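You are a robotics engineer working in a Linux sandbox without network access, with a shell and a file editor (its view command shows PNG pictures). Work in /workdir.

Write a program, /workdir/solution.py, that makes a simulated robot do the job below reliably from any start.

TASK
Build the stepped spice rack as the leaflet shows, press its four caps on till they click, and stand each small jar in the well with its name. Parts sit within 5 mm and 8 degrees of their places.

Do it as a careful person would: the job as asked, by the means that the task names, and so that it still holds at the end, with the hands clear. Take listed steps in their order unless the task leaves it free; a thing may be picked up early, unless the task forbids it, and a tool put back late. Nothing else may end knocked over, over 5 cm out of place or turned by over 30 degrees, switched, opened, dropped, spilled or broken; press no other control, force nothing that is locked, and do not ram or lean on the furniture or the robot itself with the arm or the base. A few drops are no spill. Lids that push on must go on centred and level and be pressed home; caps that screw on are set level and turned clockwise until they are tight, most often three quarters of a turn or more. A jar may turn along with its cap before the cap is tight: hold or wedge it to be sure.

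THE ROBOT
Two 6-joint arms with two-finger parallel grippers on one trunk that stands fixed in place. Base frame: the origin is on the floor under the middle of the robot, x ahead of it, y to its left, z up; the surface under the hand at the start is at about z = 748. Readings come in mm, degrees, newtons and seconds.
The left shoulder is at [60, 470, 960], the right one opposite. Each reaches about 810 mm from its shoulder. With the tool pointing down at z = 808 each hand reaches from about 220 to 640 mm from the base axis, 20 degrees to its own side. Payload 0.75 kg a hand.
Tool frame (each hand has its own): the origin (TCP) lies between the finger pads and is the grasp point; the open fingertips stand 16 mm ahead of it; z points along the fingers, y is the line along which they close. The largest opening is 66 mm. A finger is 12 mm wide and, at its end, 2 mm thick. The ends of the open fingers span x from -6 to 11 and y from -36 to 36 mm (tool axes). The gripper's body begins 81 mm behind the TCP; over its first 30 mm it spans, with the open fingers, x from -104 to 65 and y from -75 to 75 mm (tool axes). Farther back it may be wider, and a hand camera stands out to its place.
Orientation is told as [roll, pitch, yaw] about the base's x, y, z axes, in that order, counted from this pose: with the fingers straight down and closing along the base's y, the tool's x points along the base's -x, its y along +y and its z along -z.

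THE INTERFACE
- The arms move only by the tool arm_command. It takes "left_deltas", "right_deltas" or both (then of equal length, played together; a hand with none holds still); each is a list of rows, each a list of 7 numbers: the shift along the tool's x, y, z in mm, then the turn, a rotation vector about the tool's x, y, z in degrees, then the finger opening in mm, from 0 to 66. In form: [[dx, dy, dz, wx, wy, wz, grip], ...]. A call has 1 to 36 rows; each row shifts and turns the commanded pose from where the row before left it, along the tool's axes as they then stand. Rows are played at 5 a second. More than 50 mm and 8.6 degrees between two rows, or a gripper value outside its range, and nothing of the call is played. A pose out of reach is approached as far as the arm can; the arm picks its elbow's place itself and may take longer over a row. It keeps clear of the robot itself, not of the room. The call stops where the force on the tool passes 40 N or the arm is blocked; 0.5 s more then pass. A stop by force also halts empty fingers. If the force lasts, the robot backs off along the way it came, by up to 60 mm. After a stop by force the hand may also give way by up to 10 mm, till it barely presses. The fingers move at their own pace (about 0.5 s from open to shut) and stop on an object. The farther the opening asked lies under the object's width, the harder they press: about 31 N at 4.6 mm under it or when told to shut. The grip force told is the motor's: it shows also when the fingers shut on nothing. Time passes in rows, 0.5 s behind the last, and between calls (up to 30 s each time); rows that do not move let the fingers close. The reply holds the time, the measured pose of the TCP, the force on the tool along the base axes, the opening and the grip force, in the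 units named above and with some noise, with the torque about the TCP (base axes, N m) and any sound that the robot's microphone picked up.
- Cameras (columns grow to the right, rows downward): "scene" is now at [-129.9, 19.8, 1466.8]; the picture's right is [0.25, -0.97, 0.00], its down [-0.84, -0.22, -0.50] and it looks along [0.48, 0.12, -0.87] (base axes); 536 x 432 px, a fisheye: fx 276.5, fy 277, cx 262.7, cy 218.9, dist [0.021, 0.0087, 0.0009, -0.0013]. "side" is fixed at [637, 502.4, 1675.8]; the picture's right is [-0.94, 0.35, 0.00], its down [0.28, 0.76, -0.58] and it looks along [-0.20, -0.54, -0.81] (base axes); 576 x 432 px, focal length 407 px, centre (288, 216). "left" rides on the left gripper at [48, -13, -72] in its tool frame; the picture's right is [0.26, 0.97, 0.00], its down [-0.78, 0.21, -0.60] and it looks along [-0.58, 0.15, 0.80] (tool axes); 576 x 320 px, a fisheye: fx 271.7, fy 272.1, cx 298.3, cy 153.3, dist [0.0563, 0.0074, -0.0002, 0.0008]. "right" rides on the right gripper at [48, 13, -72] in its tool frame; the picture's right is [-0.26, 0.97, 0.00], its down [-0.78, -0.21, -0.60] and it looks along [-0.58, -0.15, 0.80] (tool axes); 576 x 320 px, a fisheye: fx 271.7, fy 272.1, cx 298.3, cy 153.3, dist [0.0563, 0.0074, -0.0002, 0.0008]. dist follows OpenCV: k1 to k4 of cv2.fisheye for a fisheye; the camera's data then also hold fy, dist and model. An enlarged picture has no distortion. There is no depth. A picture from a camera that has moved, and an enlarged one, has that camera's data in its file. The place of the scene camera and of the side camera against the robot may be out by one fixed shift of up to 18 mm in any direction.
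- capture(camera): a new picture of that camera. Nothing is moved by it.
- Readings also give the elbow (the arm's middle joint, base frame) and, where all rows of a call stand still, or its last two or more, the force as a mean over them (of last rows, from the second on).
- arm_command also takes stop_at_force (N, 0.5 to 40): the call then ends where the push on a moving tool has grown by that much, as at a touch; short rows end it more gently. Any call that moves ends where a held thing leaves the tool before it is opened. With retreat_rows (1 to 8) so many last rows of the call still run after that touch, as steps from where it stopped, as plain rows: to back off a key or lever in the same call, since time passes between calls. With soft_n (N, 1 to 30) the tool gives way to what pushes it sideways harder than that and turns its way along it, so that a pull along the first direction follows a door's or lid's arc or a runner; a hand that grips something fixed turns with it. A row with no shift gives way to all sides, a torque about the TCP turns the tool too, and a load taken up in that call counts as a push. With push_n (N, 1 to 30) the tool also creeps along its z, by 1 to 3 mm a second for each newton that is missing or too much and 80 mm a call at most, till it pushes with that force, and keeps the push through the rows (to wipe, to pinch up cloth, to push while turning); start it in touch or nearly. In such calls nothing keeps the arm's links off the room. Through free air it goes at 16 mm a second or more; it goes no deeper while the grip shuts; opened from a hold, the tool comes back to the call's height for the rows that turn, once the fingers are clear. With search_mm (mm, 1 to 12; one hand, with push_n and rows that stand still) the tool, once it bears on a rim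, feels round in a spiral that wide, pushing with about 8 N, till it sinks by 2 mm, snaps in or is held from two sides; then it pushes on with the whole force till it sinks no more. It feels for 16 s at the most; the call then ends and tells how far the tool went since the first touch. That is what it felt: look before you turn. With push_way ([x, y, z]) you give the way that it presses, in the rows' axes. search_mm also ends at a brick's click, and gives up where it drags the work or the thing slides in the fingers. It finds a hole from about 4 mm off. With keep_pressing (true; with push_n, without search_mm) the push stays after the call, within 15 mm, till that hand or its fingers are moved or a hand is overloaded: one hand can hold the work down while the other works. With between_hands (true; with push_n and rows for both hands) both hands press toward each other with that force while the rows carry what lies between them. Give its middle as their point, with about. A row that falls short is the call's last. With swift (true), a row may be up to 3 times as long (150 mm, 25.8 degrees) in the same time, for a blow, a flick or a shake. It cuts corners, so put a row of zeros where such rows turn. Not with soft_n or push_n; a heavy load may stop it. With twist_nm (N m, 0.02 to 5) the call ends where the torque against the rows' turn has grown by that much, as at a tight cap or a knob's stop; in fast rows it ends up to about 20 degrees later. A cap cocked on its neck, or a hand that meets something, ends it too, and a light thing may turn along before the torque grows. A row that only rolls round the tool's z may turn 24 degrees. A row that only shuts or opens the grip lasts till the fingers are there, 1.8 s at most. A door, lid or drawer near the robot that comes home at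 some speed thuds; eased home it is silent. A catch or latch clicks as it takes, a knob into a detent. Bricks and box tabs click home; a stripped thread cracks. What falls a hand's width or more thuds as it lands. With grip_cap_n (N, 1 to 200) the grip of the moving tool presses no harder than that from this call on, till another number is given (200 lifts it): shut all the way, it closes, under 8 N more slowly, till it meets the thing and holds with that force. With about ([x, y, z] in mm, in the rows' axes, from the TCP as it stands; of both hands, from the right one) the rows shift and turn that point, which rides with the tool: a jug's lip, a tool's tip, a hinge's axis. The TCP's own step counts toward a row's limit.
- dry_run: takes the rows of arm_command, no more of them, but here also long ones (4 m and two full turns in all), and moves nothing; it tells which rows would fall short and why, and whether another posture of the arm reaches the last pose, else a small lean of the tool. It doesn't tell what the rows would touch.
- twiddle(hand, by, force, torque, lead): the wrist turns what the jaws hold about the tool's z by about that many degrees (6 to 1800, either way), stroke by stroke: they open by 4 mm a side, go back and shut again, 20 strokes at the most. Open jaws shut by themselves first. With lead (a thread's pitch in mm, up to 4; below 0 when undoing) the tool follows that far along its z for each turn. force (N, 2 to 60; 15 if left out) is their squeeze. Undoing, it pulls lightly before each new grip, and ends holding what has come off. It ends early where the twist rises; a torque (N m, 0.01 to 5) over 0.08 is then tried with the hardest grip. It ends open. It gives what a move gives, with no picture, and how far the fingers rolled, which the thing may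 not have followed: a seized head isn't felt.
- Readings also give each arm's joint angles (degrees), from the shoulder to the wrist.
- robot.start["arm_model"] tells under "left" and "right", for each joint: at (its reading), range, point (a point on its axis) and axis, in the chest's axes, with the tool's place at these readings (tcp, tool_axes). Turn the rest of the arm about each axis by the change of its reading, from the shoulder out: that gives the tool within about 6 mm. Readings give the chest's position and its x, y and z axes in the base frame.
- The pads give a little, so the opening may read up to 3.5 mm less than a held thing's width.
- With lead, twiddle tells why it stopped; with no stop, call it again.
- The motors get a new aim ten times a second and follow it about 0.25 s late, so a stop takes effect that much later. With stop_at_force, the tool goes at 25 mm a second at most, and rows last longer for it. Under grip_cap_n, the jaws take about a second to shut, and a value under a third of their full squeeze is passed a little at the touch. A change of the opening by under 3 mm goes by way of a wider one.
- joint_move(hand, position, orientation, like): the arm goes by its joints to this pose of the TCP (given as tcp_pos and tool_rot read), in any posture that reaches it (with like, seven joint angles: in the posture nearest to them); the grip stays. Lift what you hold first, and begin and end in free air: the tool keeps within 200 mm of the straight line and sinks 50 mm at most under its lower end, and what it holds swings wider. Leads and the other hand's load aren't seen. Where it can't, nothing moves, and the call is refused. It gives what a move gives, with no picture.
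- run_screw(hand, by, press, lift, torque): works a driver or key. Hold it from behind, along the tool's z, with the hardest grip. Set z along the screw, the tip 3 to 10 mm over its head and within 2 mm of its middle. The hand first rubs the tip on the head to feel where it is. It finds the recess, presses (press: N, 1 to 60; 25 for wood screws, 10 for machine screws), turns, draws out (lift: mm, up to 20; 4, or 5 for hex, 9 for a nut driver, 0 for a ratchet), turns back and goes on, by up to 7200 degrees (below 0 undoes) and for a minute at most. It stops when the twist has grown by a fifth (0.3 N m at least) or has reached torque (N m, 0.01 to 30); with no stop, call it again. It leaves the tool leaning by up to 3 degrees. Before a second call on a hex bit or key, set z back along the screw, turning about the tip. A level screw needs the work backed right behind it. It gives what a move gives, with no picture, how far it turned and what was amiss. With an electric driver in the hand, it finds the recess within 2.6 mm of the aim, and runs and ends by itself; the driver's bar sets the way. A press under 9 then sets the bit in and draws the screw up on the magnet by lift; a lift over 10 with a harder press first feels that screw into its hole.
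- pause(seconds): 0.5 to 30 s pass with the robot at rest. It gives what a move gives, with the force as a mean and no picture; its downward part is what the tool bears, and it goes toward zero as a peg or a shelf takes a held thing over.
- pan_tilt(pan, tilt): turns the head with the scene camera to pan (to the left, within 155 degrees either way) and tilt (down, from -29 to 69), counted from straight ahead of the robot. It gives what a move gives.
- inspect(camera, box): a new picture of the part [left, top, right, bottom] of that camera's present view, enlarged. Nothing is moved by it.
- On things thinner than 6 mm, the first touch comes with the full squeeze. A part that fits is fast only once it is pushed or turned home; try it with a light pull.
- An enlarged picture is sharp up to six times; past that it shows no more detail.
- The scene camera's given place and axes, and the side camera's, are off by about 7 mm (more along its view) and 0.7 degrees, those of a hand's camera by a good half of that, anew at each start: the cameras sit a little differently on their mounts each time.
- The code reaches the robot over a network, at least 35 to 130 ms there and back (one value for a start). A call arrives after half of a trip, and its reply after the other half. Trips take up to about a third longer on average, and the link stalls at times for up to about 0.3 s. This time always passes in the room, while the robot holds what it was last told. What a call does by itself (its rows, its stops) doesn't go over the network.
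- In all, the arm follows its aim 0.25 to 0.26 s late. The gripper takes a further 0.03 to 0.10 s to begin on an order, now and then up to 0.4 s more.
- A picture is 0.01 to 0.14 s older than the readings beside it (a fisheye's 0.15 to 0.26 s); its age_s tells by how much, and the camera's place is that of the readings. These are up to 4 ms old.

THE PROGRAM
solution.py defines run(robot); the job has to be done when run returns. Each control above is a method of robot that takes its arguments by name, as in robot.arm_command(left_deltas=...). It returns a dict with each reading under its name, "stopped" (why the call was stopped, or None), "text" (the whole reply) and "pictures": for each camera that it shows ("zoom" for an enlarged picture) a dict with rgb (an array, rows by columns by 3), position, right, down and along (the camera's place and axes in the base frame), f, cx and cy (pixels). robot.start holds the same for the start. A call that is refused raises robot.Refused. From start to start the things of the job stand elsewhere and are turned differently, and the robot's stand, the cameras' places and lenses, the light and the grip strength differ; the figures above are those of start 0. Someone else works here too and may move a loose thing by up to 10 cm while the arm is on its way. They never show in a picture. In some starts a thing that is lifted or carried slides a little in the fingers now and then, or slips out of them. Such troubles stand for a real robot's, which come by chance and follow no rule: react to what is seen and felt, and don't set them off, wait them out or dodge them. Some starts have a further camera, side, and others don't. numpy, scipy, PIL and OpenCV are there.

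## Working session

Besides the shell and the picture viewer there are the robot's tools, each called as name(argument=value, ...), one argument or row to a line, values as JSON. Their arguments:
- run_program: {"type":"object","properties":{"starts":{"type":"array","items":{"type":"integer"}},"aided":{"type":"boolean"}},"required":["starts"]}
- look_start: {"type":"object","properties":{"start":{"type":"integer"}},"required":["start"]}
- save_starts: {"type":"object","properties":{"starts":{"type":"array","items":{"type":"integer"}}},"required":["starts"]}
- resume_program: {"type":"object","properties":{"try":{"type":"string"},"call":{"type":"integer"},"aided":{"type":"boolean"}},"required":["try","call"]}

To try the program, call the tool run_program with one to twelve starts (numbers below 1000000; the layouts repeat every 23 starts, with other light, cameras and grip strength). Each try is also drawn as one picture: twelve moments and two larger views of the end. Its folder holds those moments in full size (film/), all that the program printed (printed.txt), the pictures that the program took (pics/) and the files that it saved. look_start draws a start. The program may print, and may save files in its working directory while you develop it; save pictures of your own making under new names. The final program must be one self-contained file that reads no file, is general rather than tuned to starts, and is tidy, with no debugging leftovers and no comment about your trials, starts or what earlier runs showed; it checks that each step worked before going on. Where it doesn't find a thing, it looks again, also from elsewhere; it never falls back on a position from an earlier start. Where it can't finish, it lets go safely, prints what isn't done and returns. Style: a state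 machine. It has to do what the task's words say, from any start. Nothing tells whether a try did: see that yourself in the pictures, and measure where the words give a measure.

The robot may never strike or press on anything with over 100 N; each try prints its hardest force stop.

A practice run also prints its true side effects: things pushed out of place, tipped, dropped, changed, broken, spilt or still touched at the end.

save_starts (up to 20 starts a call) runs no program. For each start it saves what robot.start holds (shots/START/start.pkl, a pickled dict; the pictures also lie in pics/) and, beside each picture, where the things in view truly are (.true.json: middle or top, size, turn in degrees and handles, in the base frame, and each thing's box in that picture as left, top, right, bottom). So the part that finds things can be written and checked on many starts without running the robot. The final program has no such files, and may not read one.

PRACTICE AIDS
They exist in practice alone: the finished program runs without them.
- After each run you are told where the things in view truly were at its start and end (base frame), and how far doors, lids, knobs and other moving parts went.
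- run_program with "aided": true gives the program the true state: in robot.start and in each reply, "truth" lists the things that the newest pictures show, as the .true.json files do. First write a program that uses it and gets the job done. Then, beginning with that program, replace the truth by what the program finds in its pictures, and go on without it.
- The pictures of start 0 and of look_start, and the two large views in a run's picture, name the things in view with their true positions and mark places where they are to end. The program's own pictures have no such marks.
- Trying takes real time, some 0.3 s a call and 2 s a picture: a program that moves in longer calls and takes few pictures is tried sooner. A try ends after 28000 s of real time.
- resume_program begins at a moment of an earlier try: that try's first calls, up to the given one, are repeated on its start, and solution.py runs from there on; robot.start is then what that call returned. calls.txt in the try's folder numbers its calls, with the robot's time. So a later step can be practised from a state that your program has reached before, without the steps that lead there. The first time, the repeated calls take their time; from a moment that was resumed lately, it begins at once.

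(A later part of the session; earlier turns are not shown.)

```bash
cd /workdir/dev/parts; cat p75_world.py p70_planning.py
```

```text
# ----------------------------------------------------------------------------------------------
# What is known of the bench, kept up to date by looking
# ----------------------------------------------------------------------------------------------

class Head:
    """The scene camera, which stays turned to the bench."""

    def __init__(self, robot):
        self.robot = robot
        robot.call("pan_tilt", pan=0.0, tilt=48.0)
        self.wide = View(robot.call("capture", camera="scene")["pictures"]["scene"])
        self.correction = np.eye(4)

    def enlarged(self, centre, half):
        """An enlarged picture of a square that lies within the camera's view."""
        size = np.array([self.wide.width, self.wide.height])
        half = int(np.clip(half, size[0] / 12.0, size[1] / 2.0))
        centre = np.clip(np.round(centre).astype(int), half, size - half)
        box = [*(centre - half).tolist(), *(centre + half).tolist()]
        view = View(self.robot.call("inspect", camera="scene", box=box)["pictures"]["zoom"])
        view.frame = self.correction @ view.told
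        return view

    def zoom(self, part, margin=0.0):
        """An enlarged picture of a part and this much around it."""
        radius = 0.62 * length(np.subtract(*part.shape.bounds())) + margin
        half = radius * self.wide.focal[0] / length(part.middle - self.wide.position)
        return self.enlarged(self.wide.project(part.middle), half)

    def tiles(self, columns=5, rows=2):
        """Enlarged pictures that together cover the bench."""
        pixels = self.wide.project(box_points((*BENCH_LOW + 30.0, TABLE_TOP),
                                              (*BENCH_HIGH - 20.0, TABLE_TOP + 80.0), 150.0))
        low, high = pixels.min(axis=0), pixels.max(axis=0)
        half = 0.55 * max((high - low) / (columns, rows))
        return [self.enlarged((u, v), half) for v in np.linspace(low[1] + half, high[1] - half, rows)
                for u in np.linspace(low[0] + half, high[0] - half, columns)]

    def correct(self, view):
        self.correction = view.frame @ inverse(view.told)
        self.wide.frame = self.correction @ self.wide.told


class World:
    """The arms, the cameras and the parts whose places are known."""

    PICTURE_DELAY = 0.5

    def __init__(self, robot):
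        self.robot = Listener(robot)
        self.arms = [Arm(self.robot, hand) for hand in HANDS]
        self.head = None
        self.parts = []
        stand = Shape().box((-300, -650, 0), (185, 650, 835))
        for arm in self.arms:
            stand.drum(*arm.linkage.shoulder[:2], 110.0, 835, 1020)
        self.stand = Part("robot", np.eye(4), shape=stand)

    def one(self, kind):
        return next(part for part in self.parts if part.kind == kind)

    def rack(self):
        return [part for part in self.parts if part.mounted]

    def loose(self):
        held = [arm.held for arm in self.arms]
        return [part for part in self.parts
                if part.kind in HOVER and not part.mounted and part not in held]

    def neighbours(self, part, point):
        return [other for other in self.loose() if other is not part
                and other.shape.distance(place(inverse(other.frame), [point]))[0] < 70.0]

    def obstacles(self, *left_out):
        return [part for part in self.parts if part not in left_out] + [self.stand]

    def missing(self, kind):
        """The names of the parts of a kind whose places are not known."""
        names = list(STOCK[kind])
        for part in self.parts:
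            if part.kind == kind:
                names.remove(part.name)
        return names

    # Pictures

    def screened(self, views):
        screens = [screen for arm in self.arms for screen in arm.screens()]
        for view in views:
            view.screens = screens
        return views

    def hand_view(self, arm):
        """A picture of the hand camera at its calibrated pose."""
        time.sleep(self.PICTURE_DELAY)
        calibration = arm.calibration
        reply = self.robot.call("capture", camera=arm.hand)
        view = View(reply["pictures"][arm.hand])
        arm.q = arm.linkage.solve(view.told @ inverse(calibration.mount))
        view.frame = calibration.camera(arm.tool)
        unsure = math.sqrt(calibration.covariance.diagonal()[calibration.MOUNT][:3].max())
        view.screens = [(Body(gripper_shape(arm.width, HAND_BOXES[:1]), arm.tool), 0.4 + unsure)]
        if arm.held:
            arm.held.frame = arm.load
        return view

    def look(self, arm, doubts=(), head=None, rivals=None):
        """Measures the hand camera's pose together with those of some parts.

        Each doubt is a group of parts, the spread of its pose and the centre of its turns; head is
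        a part that the head camera is to show too; rivals is a part and other poses that it may
        be in. Returns the fit, or None if the pictures do not bear the scene out.
        """
        view = self.hand_view(arm)
        zooms = self.screened([self.head.zoom(head)]) if head else []
        prior = arm.calibration.doubt(arm.q)
        unsure = np.trace(prior[:3, :3]) > 25.0
        riding = [view, view.screens[0][0]] + ([arm.held] if arm.held else [])
        near = [part for part in self.parts if part.kind != "leaflet"
                and (length(part.middle - view.position) < 520.0 or part.kind == "board")]
        near += [part for group, *_ in doubts for part in group if part not in near]
        before = {thing: thing.frame for thing in riding + zooms + near}
        suspect, frames = rivals or (None, [])
        best = None
        for frame in [None, *frames]:
            if best and best.merit > 2.05:
                break
            restore(before if frame is None else {**before, suspect: frame})
            unknowns = [Unknown(*doubt) for doubt in doubts]
            lenses = [Unknown(riding, np.linalg.cholesky(prior))]
            lenses += [Unknown(zoom, spread(0.5)) for zoom in zooms]
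            fit = Fit([view] + zooms, near, unknowns + lenses)
            fit.run(*((4000, 8) if unsure else (800, 1)))
            fit.doubted = [unknown.members for unknown in unknowns if not fit.bears_out(unknown)]
            fit.merit = 0.1 * (frame is None) + fit.support()[0] + sum(
                fit.support(suspect)[0] + 0.5 * fit.weakest(u)
                for u in unknowns if u.members == [suspect])
            log("      rival %.2f" % fit.merit, *["%.2f %d w%.2f z%.1f" % (*fit.support(suspect), fit.weakest(u), suspect.position[2]) for u in unknowns if u.members == [suspect]], "ev %.0f" % fit.evidence()) if suspect else 0  # DEV
            if best is None or fit.merit > best.merit:
                best = fit
        restore(before)
        best.apply(best.state)
        share, count = best.support()
        self.shown(best)  # DEV
        if share < (0.65 if unsure else 0.5) or count < (12 if doubts else 25):
            restore(before)
            return None
        for unknown in best.unknowns:
            if unknown.members in best.doubted:
                best.drop(unknown)
        covariance = best.unknowns[len(doubts)].covariance
        arm.calibration.learn(arm.q, view.frame, np.linalg.inv(covariance) - np.linalg.inv(prior))
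        if arm.held and [arm.held] not in best.doubted:
            arm.grasp = inverse(arm.held.frame) @ arm.tool
        return best

    def follow_rack(self, views):
        """Finds the rack anew in pictures of the head camera; tells whether it had been moved."""
        rack, was = self.rack(), self.one("plinth").frame
        others = [part for part in self.parts if not part.mounted]
        rests = [flat_pose(0, 0, BOARD_TOP, yaw_of(was) + turn) for turn in range(-40, 41, 2)]
        plan = Plan(views, was[:2, 3] - 380.0, was[:2, 3] + 380.0)
        found = []
        for frame in [was, *plan.search(SHAPES["plinth"], rests, was[:2, 3] - 120.0,
                                        was[:2, 3] + 120.0, 4, pieces=80)]:
            restore({part: frame @ part.seated for part in rack})
            fit = Fit(views, rack, [Unknown(rack, spread((2.5, 2.5, 0), (0, 0, 0.8)))], others)
            found.append((fit.run(400).support()[0] + 0.08 * (frame is was), rack[0].frame))
        share, frame = max(found, key=lambda entry: entry[0])
        log("  rack", [(round(s, 2), twist_between(was, f)[[0, 1, 5]].round(1).tolist()) for s, f in found[:3]])
        frame = frame if share > 0.45 else was
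        restore({part: frame @ part.seated for part in rack})
        return np.abs(twist_between(was, frame) * (1, 1, 1, 3, 3, 3)).max() > 3.5

    def refresh(self, views, parts):
        """Corrects parts by calibrated views; forgets and returns those that have gone."""
        gone = []
        for part in parts:
            unknown = Unknown(*part.doubt((2.5, 2.5, 0.0), (0.0, 0.0, 1.5)))
            fit = Fit(views, [part], [unknown], self.parts).run(200)
            log("     near %s %.2f of %d" % (part.name, fit.support()[0], len(fit.matched)), unknown.twist[[0, 1, 5]])
            if not fit.bears_out(unknown):
                fit.drop(unknown)
                if len(fit.matched) > 20 and fit.support()[0] < 0.25:
                    gone.append(part)
        self.parts = [part for part in self.parts if part not in gone]
        return gone

    def shown(self, fit):  # DEV
        pass  # DEV

    # Moving about

    def clearance(self, arm, terrain, path, margin, opening):
        """The least height of the hand and its load over the things near a path of postures."""
        tools = np.array([arm.calibration.tool(q) for q in path])
        gaps = [terrain.finger_gap(tools, opening, margin), terrain.arm_gap(arm, path, tools, margin)]
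        if arm.held:
            points = place(inverse(arm.grasp), body_points(arm.held.shape, 14.0))
            gaps.append(terrain.gap(tools, points, margin))
        return np.min(gaps)

    def transit(self, arm, goal, opening=None):
        """Takes the hand to a posture: up as far as needed, across with a new opening, and down."""
        for other in self.arms:
            if other is not arm and not other.parked:
                self.transit(other, other.parking)
        terrain = Terrain(self.obstacles(arm.held), floor=BOARD_TOP + JAR_HEIGHT - 10.0)
        rises = (15.0, 35.0, 55.0, 80.0, 115.0, 155.0, 200.0, 260.0)
        ups, downs = (list(itertools.takewhile(
            lambda q: np.isfinite(q).all(),
            [end] + [arm.lifted(arm.calibration.tool(end), rise) for rise in rises]))
            for end in (arm.q, goal))
        best = (0.0, None, None)
        for up, down in sorted(itertools.product(range(len(ups)), range(len(downs))), key=sum):
            steps = math.ceil(np.abs(downs[down] - ups[up]).max() / 3.0) + 2
            room = self.clearance(arm, terrain, np.linspace(ups[up], downs[down], steps), 22.0,
                                  max(arm.width, opening or 0.0))
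            if room > best[0]:
                best = room, ups[1:up + 1], downs[down::-1]
            if room > 18.0:
                break
        room, climb, descent = best
        if room < 18: log("   transit room %.0f" % room)  # DEV
        if descent is None:
            raise Bumped("no free way")
        if opening is not None and abs(opening - arm.opening) > 0.5:
            if climb:
                arm.travel(climb)
            climb, arm.opening = [], opening
        arm.travel(climb + descent)

    def park(self):
        for arm in self.arms:
            if not arm.parked:
                self.transit(arm, arm.parking)

    def touch(self, points, part):
        """The easiest way to set shut fingertips on one of these points of a part, or None."""
        frames = [pose(point) for point in points]
        planner = Planner(self.arms, Part("cap", frames[0]), self.obstacles(part), TOUCHES)
        return planner.easiest(frames)

    def visit(self, arm, spot, distance, number):
        """Takes the hand camera to the viewpoint of that number, if there is one."""
        options = self.viewpoints(arm, spot, distance) or self.viewpoints(arm, spot)
        if options:
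            self.transit(arm, options[round(0.382 * number * len(options)) % len(options)],
                         FULL_OPENING)
        return bool(options)

    def viewpoints(self, arm, spot, distance=260.0):
        """Easy postures, clear of everything, from which the hand camera looks at a spot."""
        mount = arm.calibration.mount
        tools = np.array([pose(spot, axes) @ pose(-mount[:3, 3] - distance * mount[:3, 2])
                          for axes in (tool_axes(heading, tilt) for heading in range(-180, 180, 30)
                                       for tilt in (-30, -10, 10, 30))])
        q = arm.calibration.rough_joints(tools)
        easy = strain(q) < 1.5
        q, tools, terrain = q[easy], tools[easy], Terrain(self.obstacles(arm.held))
        if not len(q):
            return []
        room = np.minimum(terrain.finger_gap(tools, FULL_OPENING, 40.0),
                          terrain.arm_gap(arm, q, tools, 40.0))
        return list(q[(room > 30.0) & (tools[:, 2, 3] > BOARD_TOP + 130.0)])

    # Finding things

    def survey(self):
        """Parks the arms and finds the board and all that the head camera can see on it."""
        for arm in self.arms:
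            arm.swing(arm.parking)
        self.head = Head(self.robot)
        views = self.screened(self.head.tiles())
        board = find_board(views)
        if board is None:
            return None
        self.head.correct(views[0])
        self.parts = [board]
        self.discover(views)
        return views

    def discover(self, views, witnesses=(), low=BENCH_LOW, high=BENCH_HIGH):
        """Searches pictures from one place for the parts that are missing."""
        kinds = [kind for kind in STOCK if self.missing(kind)]
        if kinds:
            finder = Finder(views, self.parts, witnesses, low, high)
            for kind in kinds:
                self.parts += finder.find(kind, self.missing(kind))

    def review(self, views, witnesses=()):
        """Tests the loose parts against pictures, and forgets those that are not borne out."""
        loose = self.loose()
        self.parts = [part for part in self.parts if part not in loose]
        finder = Finder(views, self.parts, witnesses)
        for kind in HOVER:
            candidates = [twin for part in loose if part.kind == kind
                          for twin in finder.levels(kind, part.frame)]
            self.parts += finder.choose(candidates, self.missing(kind))

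    def sift(self, views, witnesses):
        """Searches the ground under each hand view for the parts that are missing."""
        for view in views:
            ahead = view.frame[:3, 2]
            centre = view.position + ahead * (BOARD_TOP - view.position[2]) / ahead[2]
            self.discover([view], witnesses, centre[:2] - 200.0, centre[:2] + 200.0)

    def find_front(self, views):
< truncated lines 309-315 >
...round(votes, 2))
        if sum(votes) < 0.0:
            plinth.frame = turned
        if abs(sum(votes)) > 0.1:
            plinth.seated = np.eye(4)
        return plinth.mounted

    def calibrate(self, arm, spots):
        """Looks at each spot from the posture that teaches most about the arm."""
        views = []
        for spot in spots:
            options = self.viewpoints(arm, spot)
            if options:
                self.transit(arm, max(options, key=lambda q: np.linalg.slogdet(
                    arm.calibration.doubt(q))[1] - 0.006 * np.abs(q - arm.q).max()), FULL_OPENING)
                fit = self.look(arm)
                if fit:
                    views.append(fit.views[0])
        return views


def restore(frames):
    for thing, frame in frames.items():
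        thing.frame = frame
# ----------------------------------------------------------------------------------------------
# Planning: where there is room, how a part can be held, and by which transfers it gets home
# ----------------------------------------------------------------------------------------------

JOINT_LOW = np.array([-120.0, -70.0, 15.0, -160.0, 8.0, -168.0])
JOINT_HIGH = np.array([150.0, 67.0, 160.0, 160.0, 120.0, 168.0])
HOVER = {"side": 35.0, "shelf": 35.0, "rail": 35.0, "jar": 35.0, "cap": 30.0}
HAND_POINTS = np.vstack([box_points(low, high, 22.0) for low, high in HAND_BOXES])


def strain(q):
    """How awkward a posture is: 0 is easy, 3 is barely usable, infinite is out of reach."""
    spare = np.minimum(q - JOINT_LOW, JOINT_HIGH - q)
    cost = (np.maximum(1.0 - spare / (25.0, 20.0, 30.0, 30.0, 22.0, 20.0), 0.0) ** 2).sum(axis=-1)
    return np.where((spare > 0.0).all(axis=-1), 6.0 * cost, np.inf)


def body_points(shape, pitch=8.0):
    """Points on the solids of a shape."""
    points = [box_points(low, high, pitch) for low, high in shape.boxes]
    return np.vstack(points + shape.corners())


class Terrain:
    """The height of whatever stands on the bench, for keeping the hand clear of it."""

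    STEP, LOW, HIGH = 2.0, np.array([60.0, -800.0]), np.array([1100.0, 800.0])

    def __init__(self, parts, floor=TABLE_TOP):
        self.height = np.full(self.cells(self.HIGH), floor, np.float32)
        solids = [place(part.frame, corners) for part in parts for corners in part.shape.corners()]
        for corners in sorted(solids, key=lambda points: points[:, 2].max()):
            outline = cv2.convexHull(self.cells(corners)[:, ::-1].astype(np.int32))
            cv2.fillConvexPoly(self.height, outline, max(float(corners[:, 2].max()), floor))
        self.widened = {}

    def cells(self, points):
        return np.rint((points[..., :2] - self.LOW) / self.STEP).astype(int)

    def level(self, points, margin):
        """The greatest height within a margin around each point."""
        if margin not in self.widened:
            size = 2 * round(margin / self.STEP) + 1
            brush = cv2.getStructuringElement(cv2.MORPH_ELLIPSE, (size, size))
            self.widened[margin] = cv2.dilate(self.height, brush)
        cells = np.clip(self.cells(points), 0, np.array(self.height.shape) - 1)
        return self.widened[margin][cells[..., 0], cells[..., 1]]

    def gap(self, frames, points, margin):
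        """For each frame, the least height of its points over the things within a margin."""
        world = points @ frames[:, :3, :3].transpose(0, 2, 1) + frames[:, None, :3, 3]
        return (world[..., 2] - self.level(world, margin)).min(axis=1)

    def finger_gap(self, tools, opening, margin):
        depths = (0, 5, 10, 16, 23, 31, 40, 50, 62, 76, 92)
        return self.gap(tools, finger_points(opening, depths, 4).reshape(-1, 3), margin)

    def opening(self, tool, width):
        """The widest of a few openings around a width at which the fingers touch nothing."""
        for spare, margin in ((16.0, 4.0), (10.0, 2.0), (8.0, 0.0)):
            if self.finger_gap(tool[None], min(width + spare, FULL_OPENING), margin)[0] > -0.5:
                return min(width + spare, FULL_OPENING)
        return width + 5.0

    def arm_gap(self, arm, q, tools, margin):
        """As gap, for the gripper's body and the forearm."""
        wrists = tools[:, :3, 3] - WRIST_TO_TCP * tools[:, :3, 2]
        forearm = np.linspace(wrists, arm.linkage.elbow(q), 7)
        below = forearm[..., 2] - LINK_RADIUS - self.level(forearm, LINK_RADIUS)
        return np.minimum(self.gap(tools, HAND_POINTS, margin), below.min(axis=0))


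class Grasp:
    """The tool's pose in a part's frame, the width between the fingers, and how poor a hold it is."""

    def __init__(self, tool, width, cost):
        self.tool, self.width, self.cost = tool, width, cost

    @classmethod
    def at(cls, point, axes, depth, width, cost):
        """The grasp whose fingertips reach a depth beyond a point."""
        return cls(pose(point, axes) @ pose(depth * UP - FINGERTIP), width, cost)


def grasps_for(kind):
    """All ways to hold a part; the fingers always close across its own vertical."""
    found = []
    for tilt in range(-30, 61, 10):
        lean, dip = (tilt / 45.0) ** 2 + (tilt < 0) * 0.8, 5.7 * abs(math.sin(math.radians(tilt)))
        if kind == "side":
            found += [Grasp.at((x, 0, z), tool_axes(heading, tilt), 0.0, 10.0, lean + cost)
                      for heading in (0, 180)
                      for x, z, cost in ((15, 42, 0.0), (38, 50, 0.6), (-2, 56, 0.6), (63, 70, 2.0))]
        elif kind in ("shelf", "rail"):
            width, z = (56.0, 2.5) if kind == "shelf" else (10.0, 4.0)
            found += [Grasp.at((0, y, z + dip), tool_axes(heading, tilt), 0.0, width,
                               lean + (y / 75.0) ** 2)
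                      for heading in (-90, 90) for y in range(-120, 121, 20)]
        elif kind == "jar":
            found.append(Grasp.at((0, 0, 62), tool_axes(0, tilt), 6.0, 2 * JAR_RADIUS, lean))
        else:
            found.append(Grasp.at((0, 0, 10.5), tool_axes(0, tilt), 5.0, 2 * CAP_RADIUS, lean))
    for tilt in (*range(-150, -29, 15), *range(30, 151, 15)):
        if kind == "jar":
            found.append(Grasp.at((0, 0, 42), tool_axes(0, tilt), 8.0, 2 * JAR_RADIUS, 1.5))
        elif kind == "cap":
            found.append(Grasp.at((0, 0, 8.5), tool_axes(0, tilt), 3.0, 2 * CAP_RADIUS, 2.0))
    return [grasp for grasp in found
            if SHAPES[kind].distance(place(grasp.tool, HAND_POINTS)).min() > 9.0]


GRASPS = {kind: grasps_for(kind) for kind in HOVER}
TOUCHES = [Grasp(pose(axes=tool_axes(0, tilt)) @ pose(-FINGERTIP - (np.clip(tilt / 3, -5, 5), 0, 0)),
                 0.0, (tilt / 30.0) ** 2) for tilt in range(-30, 51, 10)]
SYMMETRIES = {kind: np.array([flat_pose(0, 0, 0, turn) for turn in range(0, 360, step)])
              for kind, step in (("side", 360), ("shelf", 360), ("rail", 180), ("jar", 10),
                                 ("cap", 15))}


class Transfer:
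    """One arm takes a part at one pose and puts it down at another."""

    def __init__(self, arm, grasp, start, end, final, cost):
        self.arm, self.grasp, self.start, self.end = arm, grasp, start, end
        self.final, self.cost = final, cost


class Planner:
    """Finds the cheapest chain of transfers for one part, by way of free places on the bench."""

    TRANSFER, HOPE, LONGEST = 5.0, 0.6, 4

    def __init__(self, arms, part, others, grasps=None):
        self.arms, self.part, self.others = arms, part, others
        self.board = next(other for other in others if other.kind == "board")
        self.terrain = Terrain(others)
        self.grasps = grasps or GRASPS[part.kind]

    def rate(self, arm, frame):
        """The cost of holding the part at this pose: a row for each symmetry, a column a grasp."""
        kind = self.part.kind
        tools = (frame @ SYMMETRIES[kind])[:, None] @ np.array([g.tool for g in self.grasps])
        cost = np.full(tools.shape[:2], np.inf)
        usable = (tools[..., 2, 2] < -0.42) & (np.abs(tools[..., 2, 1]) < 0.3)
        tools = tools[usable]
        q = arm.calibration.rough_joints(tools)
        raised = arm.calibration.rough_joints(pose(HOVER[kind] * UP) @ tools)
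        costs = strain(q) + 0.25 * strain(raised) + 4.0 * tools[:, 2, 1] ** 2
        usable[usable] = reached = np.isfinite(costs)
        tools, q, costs = tools[reached], q[reached], costs[reached]
        if len(tools):
            opening, terrain = self.grasps[0].width + 4.0, self.terrain
            costs[terrain.finger_gap(tools, opening, 0.0) < -0.5] = np.inf
            costs[terrain.arm_gap(arm, q, tools, 8.0) < 4.0] = np.inf
            for margin in (2.0, 4.0, 8.0):
                costs += 3.0 / margin * (terrain.finger_gap(tools, opening, margin) < -0.5)
            cost[usable] = costs + 1.0 * (terrain.arm_gap(arm, q, tools, 18.0) < 10.0)
        return cost

    def easiest(self, frames):
        """The easiest way to have a hand on the part at one of these poses, or None."""
        best = None
        own = np.array([grasp.cost for grasp in self.grasps])
        for (rank, frame), arm in itertools.product(enumerate(frames), self.arms):
            if best and best.cost < 0.02 * rank:
                break
            costs = self.rate(arm, frame) + own + 0.02 * rank
            spin, grasp = np.unravel_index(costs.argmin(), costs.shape)
            if costs.min() < (best.cost if best else np.inf):
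                spun = frame @ SYMMETRIES[self.part.kind][spin]
                best = Transfer(arm, self.grasps[grasp], spun, spun, False, costs.min())
        return best

    def free_places(self, reserved=()):
        """Poses in which the part would rest on the board or the table with room around it."""
        kind = self.part.kind
        rests = [flat_pose(0, 0, 0, yaw) for yaw in ([0] if self.part.round else range(0, 360, 30))]
        pitch = 25.0 if self.part.round else 40.0
        if self.part.round and not self.part.upright:
            low, high = self.part.shape.bounds()
            lying = pose((-high[2] / 2, 0, high[0]), rotation((0, 90, 0)))
            rests += [flat_pose(0, 0, 0, yaw) @ lying for yaw in range(0, 360, 45)]
            pitch = 55.0
        ticks = [np.arange(low + 25.0, high - 25.0, pitch) for low, high in zip(TABLE_LOW, TABLE_HIGH)]
        spots = place(self.board.frame, [(x, y, 0.0) for x, y in itertools.product(*ticks)])
        spots[:, 2] = level_under(self.board, spots)
        frames = np.array([shifted(rest, spot) for spot in spots for rest in rests])
        points = body_points(self.part.shape, 12.0)
        world = points @ frames[:, :3, :3].transpose(0, 2, 1) + frames[:, None, :3, 3]
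        floor = world[..., 2].min(axis=1, keepdims=True)
        local = place(inverse(self.board.frame), world)[..., :2]
        free = ((local > TABLE_LOW + 10.0) & (local < TABLE_HIGH - 10.0)).all(axis=(1, 2))
        free &= (Terrain([*self.others, *reserved]).level(world, 8.0) < floor + 2.5).all(axis=1)
        borne = level_under(self.board, world) > floor - 2.5
        free &= borne.mean(axis=1) > (0.99 if kind != "shelf" else 0.8)
        return list(frames[free])

    def put_down(self):
        """A transfer to a near place for a held part, which ends before the fingers touch down."""
        grasp = self.grasps[0]
        tips = place(grasp.tool, finger_points(grasp.width, (0.0, 16.0), 4).reshape(-1, 3))
        places = sorted(self.free_places(), key=lambda f: length(f[:3, 3] - self.part.position))
        lowest = [place(frame, tips)[:, 2].min() - level_under(self.board, frame[:3, 3])
                  for frame in places]
        return self.easiest([shifted(frame, max(1.0 - height, 0.0) * UP)
                             for frame, height in zip(places, lowest)])

    def route(self, goal=None, reserved=()):
        """Transfers to the goal, or without one to any free place; None if there are none."""
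        places = [self.part.frame] + ([goal] if goal is not None else [])
        rated = {}
        if goal is not None:
            direct = self.cheapest(places, rated, True)
            if direct and direct[0].cost < 2 * self.TRANSFER + 3.0:
                return direct
        places += self.free_places(reserved)
        return self.cheapest(places, rated, goal is not None) if len(places) > 1 else None

    def cheapest(self, places, rated, to_goal):
        """Shortest paths over hoped-for costs, which are worked out as paths come to use them."""
        own = np.array([grasp.cost for grasp in self.grasps])
        spots = np.array([place(frame, self.part.shape.middle) for frame in places])
        costs = np.empty((len(self.arms), len(places), len(own)))
        for hand, arm in enumerate(self.arms):
            away = np.linalg.norm(spots - arm.linkage.shoulder, axis=1)
            hope = self.HOPE + np.maximum(away - 560.0, 0.0) / 60.0 + np.where(away > 900, np.inf, 0)
            costs[hand] = hope[:, None]
        ends = [1] if to_goal else range(1, len(places))
        detour = np.linalg.norm(spots[:, None] - spots[:1 + to_goal], axis=2).sum(axis=1) / 400.0
        detour[:1 + to_goal] = 0.0
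        wanted = [(hand, spot) for hand in range(len(self.arms)) for spot in (0, ends[0])]
        while True:
            for hand, spot in wanted:
                if (hand, spot) not in rated:
                    rated[hand, spot] = self.rate(self.arms[hand], places[spot])
                costs[hand, spot] = rated[hand, spot].min(axis=0)
            best = np.r_[0.0, np.full(len(places) - 1, np.inf)]
            legs, finishes = [], []
            for _ in range(self.LONGEST):
                taken = best[:, None] + costs
                holding = taken.min(axis=1) + own + self.TRANSFER
                put = (holding[:, None] + costs).transpose(1, 0, 2).reshape(len(places), -1)
                legs.append((taken.argmin(axis=1), put.argmin(axis=1)))
                best = put.min(axis=1) + detour
                finishes.append(best[ends])
            count, end = np.unravel_index(np.argmin(finishes), np.shape(finishes))
            total, spot, steps = finishes[count][end], ends[end], []
            if not np.isfinite(total):
                return None
            for sources, choices in legs[count::-1]:
                hand, grasp = divmod(choices[spot], len(own))
                steps.insert(0, (hand, grasp, sources[hand, grasp], spot))
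                spot = sources[hand, grasp]
            wanted = [(hand, spot) for hand, _, *spots in steps for spot in spots
                      if (hand, spot) not in rated or costs[hand, spot, 0] != rated[hand, spot][:, 0].min()]
            if not wanted:
                break
        symmetries = SYMMETRIES[self.part.kind]
        return [Transfer(self.arms[hand], self.grasps[grasp],
                         *(places[spot] @ symmetries[rated[hand, spot][:, grasp].argmin()]
                           for spot in (start, end)), to_goal and end == 1, total)
                for hand, grasp, start, end in steps]
```

```bash
cd /workdir/dev/parts; cat p50_arm.py p10_geometry.py p20_kinematics.py p45_gripper.py
```

```text
# ----------------------------------------------------------------------------------------------
# Arms: calibration against what the hand camera sees, and moves that allow for sag and friction
# ----------------------------------------------------------------------------------------------

class Bumped(Exception):
    """A move was stopped before its end."""


class Listener:
    """Passes calls on to the robot, and counts the sounds that its replies report."""

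    def __init__(self, robot):
        self.start, self.Refused = robot.start, robot.Refused
        self.robot, self.sounds = robot, collections.Counter()

    def call(self, control, **arguments):
        reply = getattr(self.robot, control)(**arguments)
        self.sounds.update(re.findall(r"[a-z]+", " ".join(re.findall(r"heard:(.*)", reply["text"]))))
        return reply


class Calibration:
    """Maps an arm's joint readings to where its tool and its camera truly are."""

    JOINTS, BASE, SAG, MOUNT = slice(0, 6), slice(6, 12), slice(12, 18), slice(18, 24)
    PRIOR = np.array([1.2, 2.0, 2.0, 2.5, 2.5, 2.5, 10.0, 10.0, 4.0, 0.3, 0.3, 0.5,
                      1e-3, 0.06, 0.1, 0.6, 0.6, 1e-3, 3.5, 3.5, 3.5, 0.45, 0.45, 0.45])
    NOISE = np.diag(np.array([0.45, 0.45, 0.45, 0.12, 0.12, 0.12]) ** 2)

    def __init__(self, linkage, mount):
        self.linkage, self.mount = linkage, mount
        self.values = np.zeros(len(self.PRIOR))
        self.covariance = np.diag(self.PRIOR**2)
        self.sightings = []
        self.local = np.zeros(6)

    @property
    def shoulder(self):
        return self.linkage.shoulder + self.values[self.BASE][:3]

    def offsets(self, q):
        return self.values[self.JOINTS] + self.values[self.SAG] * self.linkage.weight(q)

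    def modelled(self, q):
        return nudged(self.linkage.forward(q + self.offsets(q)), self.values[self.BASE],
                      self.linkage.shoulder)

    def tool(self, q):
        return nudged(self.modelled(q), self.local)

    def camera(self, tool):
        return tool @ nudged(self.mount, self.values[self.MOUNT])

    def rough_joints(self, tools):
        """Joint angles for many poses at once, without the small terms."""
        base = nudged(np.eye(4), self.values[self.BASE], self.linkage.shoulder)
        return self.linkage.solve(inverse(base) @ tools) - self.values[self.JOINTS]

    def joints(self, tool):
        """The readings at which the tool is at this pose; NaN if it is out of reach."""
        q = self.rough_joints(nudged(tool, -self.local))
        return q - self.values[self.SAG] * self.linkage.weight(q)

    def slope(self, q):
        """The camera's modelled pose, and its twist for a unit of each value."""
        tool = self.modelled(q)
        camera = self.camera(tool)
        joints = self.linkage.jacobian(q + self.offsets(q), camera[:3, 3])
        base = np.eye(6)
        base[:3, 3:] = np.radians(np.cross(np.eye(3), camera[:3, 3] - self.linkage.shoulder)).T
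        return camera, np.hstack([joints, base, joints * self.linkage.weight(q),
                                  np.kron(np.eye(2), tool[:3, :3])])

    def doubt(self, q):
        """Covariance of the camera's pose at these readings."""
        slope = self.slope(q)[1]
        return slope @ self.covariance @ slope.T + 2.0 * self.NOISE

    def learn(self, q, camera, information):
        """Adds a measured camera pose and fits all values anew."""
        weight = np.linalg.inv(np.linalg.inv(information + 1e-6 * np.eye(6)) + self.NOISE)
        self.sightings.append((q, camera, weight))
        del self.sightings[12:-24]
        for _ in range(2):
            normal, push = np.diag(self.PRIOR**-2), -self.values / self.PRIOR**2
            for readings, seen, weight in self.sightings:
                expected, slope = self.slope(readings)
                miss = twist_between(expected, seen)
                if len(self.sightings) > 4:
                    weight = weight / math.sqrt(1.0 + miss @ weight @ miss / 20.0)
                normal += slope.T @ weight @ slope
                push += slope.T @ weight @ miss
            self.covariance = np.linalg.inv(normal)
            self.values = self.values + self.covariance @ push
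        tool = camera @ inverse(self.camera(np.eye(4)))
        self.local = twist_between(self.modelled(q), tool)


class Arm:
    """One arm with its gripper. Poses are true ones, in the frame of the head camera's survey."""

    GIVE = np.array([0.14, 0.14, 0.13, 0.55, 0.45, 0.55])
    FRICTION = np.array([0.17, 0.10, 0.37, 0.15, 0.15, 0.15])
    LOADED_FRICTION = np.array([0.0, 0.09, 0.0, 0.0, 0.0, 0.0])
    ROWS_PER_CALL = 36

    def __init__(self, robot, hand):
        self.robot, self.hand = robot, hand
        self.side = 1.0 if hand == "left" else -1.0
        shoulder = np.add(robot.start["arm_model"][hand]["point"][1], robot.start["chest position"])
        self.linkage = Linkage(shoulder, hand == "left")
        self.read(robot.start)
        self.aim = self.reading
        self.opening = FULL_OPENING
        self.held, self.grasp = None, None
        told = View(robot.start["pictures"][hand]).told
        self.calibration = Calibration(self.linkage, inverse(self.reading) @ told)
        self.parking = self.linkage.solve(pose((150.0, 720.0 * self.side, 1100.0),
                                               tool_axes(60.0 * self.side)))

    def read(self, reply):
        turn = Rotation.from_euler("xyz", reply[self.hand + "_tool_rot"], degrees=True)
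        self.reading = pose(reply[self.hand + "_tcp_pos"], turn.as_matrix() @ FINGERS_DOWN)
        self.q = self.linkage.solve(self.reading)
        self.width = reply[self.hand + "_width"]
        self.force = np.array(reply[self.hand + "_wrist_force"])
        self.reply = reply

    @property
    def tool(self):
        return self.calibration.tool(self.q)

    @property
    def load(self):
        """The pose of the held part."""
        return self.tool @ inverse(self.grasp)

    @property
    def parked(self):
        return np.abs(self.q - self.parking).max() < 8.0

    def effort(self, tool, point):
        """Ranks tool poses by their strain, and like ones by how far from the camera a point is."""
        return strain(self.calibration.joints(tool)) + 0.002 * place(inverse(tool), point)[0]

    def screens(self):
        """The arm as bodies that hide things from other cameras, each with a margin."""
        points = self.linkage.chain(self.q)[1]
        found = [(Body(gripper_shape(self.width, HAND_BOXES), self.tool), 3.0)]
        for start, end in zip(points[1:3], points[2:4]):
            axes = Rotation.align_vectors(end - start, UP)[0].as_matrix()
            link = Shape().drum(0, 0, LINK_RADIUS, -40.0, length(end - start) + 40.0)
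            found.append((Body(link, pose(start, axes)), 10.0))
        return found

    def yielding(self, q, force, point=None):
        """How far the joints give way to a force on the tool."""
        return self.GIVE * np.degrees(force @ self.linkage.jacobian(q, point)[:3]) / 1000.0

    def lead(self, q, way):
        """How far the command must run ahead of joints that move this way."""
        weight = self.linkage.weight(q)
        friction = self.FRICTION + self.LOADED_FRICTION * np.abs(weight)
        lead = np.sign(way) * friction - self.GIVE * weight
        if self.held:
            middle = place(self.linkage.forward(q) @ inverse(self.grasp), self.held.shape.middle)
            lead += self.yielding(q, WEIGHTS[self.held.kind] * UP, middle)
        return lead

    def swing(self, q):
        """A move by the joints through free air; unlike rows, it leaves no drift in the command."""
        aim = self.linkage.forward(q + self.lead(q, q - self.q))
        angles = Rotation.from_matrix(aim[:3, :3] @ FINGERS_DOWN).as_euler("xyz", degrees=True)
        try:
            before = self.q  # DEV
            self.read(self.robot.call("joint_move", hand=self.hand, position=aim[:3, 3].tolist(),
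                                      orientation=angles.tolist(),
                                      like=np.insert(q, 2, 0.0).tolist()))
            record("swing", self, before, q, aim)  # DEV
        except self.robot.Refused:
            log("   REFUSED", __import__('sys').exc_info()[1])
            return self.travel([q])
        self.aim = self.reading if self.reply["stopped"] else aim
        if self.reply["stopped"]:
            raise Bumped(self.reply["stopped"])

    def play(self, aims):
        """Sends commanded poses as rows, split where a step is too long."""
        rows = []
        for aim in aims:
            twist = twist_between(self.aim, aim)
            count = math.ceil(max(length(twist[:3]) / 49.0, length(twist[3:]) / 8.4, 1e-6))
            for stop in [nudged(self.aim, twist * k / count) for k in range(1, count)] + [aim]:
                step = inverse(self.aim) @ stop
                rows.append([*step[:3, 3].tolist(), *rotation_vector(step[:3, :3]).tolist(),
                             float(self.opening)])
                self.aim = stop
        for first in range(0, len(rows), self.ROWS_PER_CALL):
            deltas = {self.hand + "_deltas": rows[first:first + self.ROWS_PER_CALL]}
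            self.read(self.robot.call("arm_command", **deltas))
            if self.reply["stopped"]:
                self.aim = self.reading
                raise Bumped(self.reply["stopped"])

    def follow(self, path, push=(0.0, 0.0, 0.0)):
        """Moves through joint readings, a row each, with a push (N, world axes) at the tool."""
        if not np.isfinite(path).all():
            raise Bumped("out of reach")
        q, lead, aims = self.q, self.linkage.solve(self.aim) - self.q, []
        friction = lead - self.lead(q, np.zeros(6))
        for target, force in zip(path, np.broadcast_to(push, (len(path), 3))):
            give = self.yielding(target, force)
            way = np.where(np.abs(target - q) < 0.02, give, target - q) if force.any() else target - q
            lead = self.lead(target, np.zeros(6))
            most = self.lead(target, np.ones(6)) - lead
            friction = np.clip(friction + 2.0 * most * way / 0.16, -most, most)
            aims.append(self.linkage.forward(target + lead + friction + give))
            q = target
        before = path[-2] if len(path) > 1 else self.q  # DEV
        self.play(aims)
        record("follow", self, before, q, self.aim)  # DEV

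    def relax(self):
        """Sets the command so that the hand pushes on nothing."""
        self.play([self.linkage.forward(self.q + self.lead(self.q, np.zeros(6)))])

    def travel(self, stations):
        """Rows along straight lines in joint space, easing in and out."""
        fine = np.vstack([np.linspace(a, b, 40) for a, b in zip([self.q, *stations], stations)])
        tools = np.array([self.linkage.forward(q) for q in fine])
        steps = np.abs(np.diff(tools, axis=0))
        effort = np.maximum(np.linalg.norm(steps[:, :3, 3], axis=1) / 42.0,
                            np.linalg.norm(steps[:, :3, :3], axis=(1, 2)) / 0.18)
        effort = np.r_[0.0, np.cumsum(effort + 1e-9)]
        rows = math.ceil(effort[-1]) + 2
        pace = np.minimum(np.minimum(np.arange(rows), np.arange(rows)[::-1]) + 1.0, 3.0)
        marks = effort[-1] * np.cumsum(pace) / pace.sum()
        self.follow(np.array([np.interp(marks, effort, joint) for joint in fine.T]).T)

    def lifted(self, tool, rise):
        """The posture with the tool this much higher, drawn in where the reach would not do."""
        wrist = place(tool, -WRIST_TO_TCP * UP) - self.calibration.shoulder
        reach = max(length(wrist), 598.0 - rise / 30.0)
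        excess = length(wrist[:2]) - math.sqrt(max(reach**2 - (wrist[2] + rise) ** 2, 0.0))
        inward = -max(excess, 0.0) * unit(wrist * (1, 1, 0))
        return self.calibration.joints(shifted(tool, rise * UP + inward))

    def column(self, tool, first, last):
        """Moves straight up or down between two heights over a pose, slowly near the pose."""
        marks = np.linspace(math.sqrt(first + 4.0), math.sqrt(last + 4.0),
                            math.ceil(abs(last - first) / 10.0) + 2)[1:] ** 2 - 4.0
        self.follow(np.array([self.lifted(tool, rise) for rise in marks]))

    def go(self, tool):
        """A short move through free air."""
        q = self.calibration.joints(tool)
        if not np.isfinite(q).all():
            raise Bumped("out of reach")
        self.swing(q)

    def slide(self, tools, push=(0.0, 0.0, 0.0)):
        """A move in touch with things, a row for each tool pose."""
        self.follow(np.array([self.calibration.joints(tool) for tool in tools]), push)

    def lean(self, tool, push):
        """Pushes (N, world axes) on what the tool touches at this pose."""
        q = self.calibration.joints(tool)
        give = self.yielding(q, push)
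        self.play([self.linkage.forward(q + self.lead(q, give) + give)] * 2)

    def grip(self, opening):
        self.opening = opening
        self.play([self.aim])


import collections
import contextlib
import itertools
import math
import re
import time

import cv2
import numpy as np
from scipy.optimize import linear_sum_assignment
from scipy.spatial import ConvexHull
from scipy.spatial.transform import Rotation

# ----------------------------------------------------------------------------------------------
# Rigid poses (4 x 4 matrices, millimetres)
# ----------------------------------------------------------------------------------------------

UP = np.array([0.0, 0.0, 1.0])
FINGERS_DOWN = np.diag([-1.0, 1.0, -1.0])


LOGFILE = [None]  # DEV


RECORDS = []  # DEV


def record(kind, arm, before, q, aim):  # DEV
    import sys  # DEV
    RECORDS.append((kind, sys._getframe(2).f_code.co_name, arm.hand, before, q, arm.linkage.solve(aim), arm.q, arm.lead(q, np.zeros(6)), arm.linkage.weight(q), arm.held and arm.held.kind, arm.reply["time_s"]))  # DEV


def log(*words):  # DEV
    if LOGFILE[0]:  # DEV
        print(*words, file=LOGFILE[0], flush=True)  # DEV


def unit(v):
    v = np.asarray(v, float)
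    return v / np.maximum(np.linalg.norm(v, axis=-1, keepdims=True), 1e-12)


def length(v):
    return float(np.linalg.norm(v))


def wrap(degrees):
    return (degrees + 180.0) % 360.0 - 180.0


def rotation(vector):
    """Rotation matrix of a rotation vector in degrees."""
    return cv2.Rodrigues(np.radians(np.asarray(vector, float)))[0]


def rotation_vector(matrix):
    return np.degrees(Rotation.from_matrix(matrix).as_rotvec())


def pose(position=(0, 0, 0), axes=None):
    result = np.eye(4)
    result[:3, 3] = position
    if axes is not None:
        result[:3, :3] = axes
    return result


def flat_pose(x, y, z, yaw):
    return pose((x, y, z), rotation((0, 0, yaw)))


def inverse(frame):
    return pose(-frame[:3, :3].T @ frame[:3, 3], frame[:3, :3].T)


def place(frame, points):
    return np.asarray(points, float) @ frame[:3, :3].T + frame[:3, 3]


def shifted(frame, offset):
    return pose(frame[:3, 3] + offset, frame[:3, :3])


def nudged(frame, twist, centre=None):
    """The frame shifted by twist[:3] and turned by twist[3:] about a centre, in world axes."""
    centre = frame[:3, 3] if centre is None else centre
    turn = rotation(twist[3:])
    return pose(centre + twist[:3] + turn @ (frame[:3, 3] - centre), turn @ frame[:3, :3])


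def twist_between(start, end):
    """The twist for which nudged(start, twist) is end."""
    return np.r_[end[:3, 3] - start[:3, 3], rotation_vector(end[:3, :3] @ start[:3, :3].T)]


def yaw_of(frame):
    return math.degrees(math.atan2(frame[1, 0], frame[0, 0]))


def lean_of(frame):
    """Degrees between the frame's z axis and the vertical."""
    return math.degrees(math.acos(np.clip(frame[2, 2], -1.0, 1.0)))


def tool_axes(heading, tilt=0.0):
    """Fingers down, then tilted forward toward the heading; the hand camera trails behind."""
    return rotation((0, 0, heading)) @ rotation((0, -tilt, 0)) @ FINGERS_DOWN


# ----------------------------------------------------------------------------------------------
# Arm kinematics
# ----------------------------------------------------------------------------------------------

HANDS = ("left", "right")
UPPER_ARM = np.array([60.0, 0.0, 300.0])
FOREARM = 300.0
WRIST_TO_TCP = 200.0


def about_y(degrees):
    c, s = math.cos(math.radians(degrees)), math.sin(math.radians(degrees))
    return np.array([[c, 0.0, s], [0.0, 1.0, 0.0], [-s, 0.0, c]])


def about_z(degrees):
    c, s = math.cos(math.radians(degrees)), math.sin(math.radians(degrees))
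    return np.array([[c, -s, 0.0], [s, c, 0.0], [0.0, 0.0, 1.0]])


class Linkage:
    """One arm: waist, shoulder, elbow, forearm roll, wrist pitch and tool roll, in degrees."""

    def __init__(self, shoulder, mirrored):
        self.shoulder = np.asarray(shoulder, float)
        self.sign = -1.0 if mirrored else 1.0

    def chain(self, q):
        """Tool pose, a point on each joint's axis, and each axis."""
        s = self.sign
        waist = about_z(s * q[0])
        upper = waist @ about_y(q[1])
        fore = upper @ about_y(q[2])
        rolled = fore @ about_z(s * q[3])
        hand = rolled @ about_y(q[4])
        elbow = self.shoulder + upper @ UPPER_ARM
        wrist = elbow + FOREARM * fore[:, 2]
        tool = pose(wrist + WRIST_TO_TCP * hand[:, 2], hand @ about_z(s * q[5]))
        points = np.array([self.shoulder, self.shoulder, elbow, wrist, wrist, wrist])
        axes = np.array([s * UP, waist[:, 1], waist[:, 1], s * fore[:, 2], rolled[:, 1],
                         s * hand[:, 2]])
        return tool, points, axes

    def forward(self, q):
        return self.chain(q)[0]

    def elbow(self, q):
        """The elbow's position for many postures at once."""
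        azimuth = np.radians(self.sign * q[:, 0])
        slope = np.radians(q[:, 1]) + math.atan2(UPPER_ARM[0], UPPER_ARM[2])
        return self.shoulder + length(UPPER_ARM) * np.c_[
            np.sin(slope) * np.cos(azimuth), np.sin(slope) * np.sin(azimuth), np.cos(slope)]

    def jacobian(self, q, point=None):
        """Twist (mm, degrees) of a point that rides with the tool, for one degree of each joint."""
        tool, points, axes = self.chain(q)
        point = tool[:3, 3] if point is None else point
        return np.vstack([np.radians(np.cross(axes, point - points)).T, axes.T])

    def weight(self, q):
        """Torque of the arm's own weight on each joint, in N m."""
        tool, points, axes = self.chain(q)
        centres = ((points[1] + points[2]) / 2, 0.45 * points[2] + 0.55 * points[3],
                   place(tool, (-10.0, 0.0, -120.0)))
        torque = np.zeros(6)
        for centre, newtons, joints in zip(centres, (7.8, 6.9, 8.8), (2, 3, 6)):
            lever = (centre - points[:joints]) / 1000.0
            torque[:joints] += newtons * (lever[:, 0] * axes[:joints, 1]
                                          - lever[:, 1] * axes[:joints, 0])
        return torque

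    def solve(self, tool):
        """Joint angles of the elbow-up posture for one pose or many; NaN where out of reach."""
        reach = tool[..., :3, 3] - WRIST_TO_TCP * tool[..., :3, 2] - self.shoulder
        span, upper = np.linalg.norm(reach, axis=-1), length(UPPER_ARM)
        span = np.where((span > 60.0) & (span < upper + FOREARM), span, np.nan)
        azimuth = np.arctan2(reach[..., 1], reach[..., 0])
        slope = np.arctan2(np.hypot(reach[..., 0], reach[..., 1]), reach[..., 2])
        bend = np.arccos((span**2 - upper**2 - FOREARM**2) / (2 * upper * FOREARM))
        rise = np.arccos((span**2 + upper**2 - FOREARM**2) / (2 * span * upper))
        crook, dip = math.atan2(UPPER_ARM[0], UPPER_ARM[2]), slope - rise + bend
        out = np.stack([np.cos(azimuth), np.sin(azimuth), 0.0 * azimuth], axis=-1)
        sine, cosine = np.sin(dip)[..., None], np.cos(dip)[..., None]
        forearm = np.stack([cosine * out - sine * UP, np.cross(UP, out), sine * out + cosine * UP],
                           axis=-2)
        wrist = forearm @ tool[..., :3, :3]
        pitch = np.arccos(np.clip(wrist[..., 2, 2], -1.0, 1.0))
        twist = np.arctan2(wrist[..., 1, 2], wrist[..., 0, 2])
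        roll = np.arctan2(wrist[..., 2, 1], -wrist[..., 2, 0])
        s = self.sign
        return np.degrees(np.stack([s * azimuth, slope - rise - crook, bend + crook, s * twist,
                                    pitch, s * roll], axis=-1))


# ----------------------------------------------------------------------------------------------
# The gripper's form, in tool axes
# ----------------------------------------------------------------------------------------------

FULL_OPENING = 66.0
FINGERTIP = np.array([4.5, 0.0, 16.5])
LINK_RADIUS = 45.0
FINGER_SECTIONS = np.array([  # depth behind the tip, x from, x to, y from, y to
    (0.0, -1.0, 10.5, 0.0, 2.0), (16.0, -6.5, 13.0, 0.0, 8.2), (45.0, -17.0, 18.0, 0.0, 20.0),
    (64.0, -25.0, 30.0, 0.0, 27.0), (92.0, -25.0, 30.0, 0.0, 27.0)])
HAND_BOXES = (((-36, -75, -112), (30, 75, -77)), ((28, -32, -100), (66, 32, -67)),
              ((-114, -25, -140), (-60, 25, -86)), ((-62, -25, -130), (-30, 25, -90)),
              ((-40, -40, -240), (40, 40, -112)))


def finger_points(opening, depths, across=2):
    """Points around both fingers at these depths behind the tips: (finger, depth, point, xyz)."""
    depths = np.asarray(depths, float)
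    x0, x1, y0, y1 = (np.interp(depths, FINGER_SECTIONS[:, 0], column)
                      for column in FINGER_SECTIONS.T[1:])
    points = np.array([[np.c_[x, side * (opening / 2 + y), FINGERTIP[2] - depths]
                        for x in np.linspace(x0, x1, across) for y in (y0, y1)]
                       for side in (1, -1)])
    return points.transpose(0, 2, 1, 3)


def box_points(low, high, pitch):
    """Points about pitch apart on the faces of a box."""
    ticks = [np.linspace(a, b, math.ceil((b - a) / pitch) + 1) for a, b in zip(low, high)]
    grid = np.stack(np.meshgrid(*ticks), axis=-1).reshape(-1, 3)
    return grid[((grid == low) | (grid == high)).any(axis=1)]


def gripper_shape(opening, boxes):
    shape = Shape()
    for finger in finger_points(opening, FINGER_SECTIONS[:, 0]):
        for near, far in zip(finger, finger[1:]):
            shape.hull(np.vstack([near, far]))
    for low, high in boxes:
        shape.box(low, high, outlined=False)
    return shape
```

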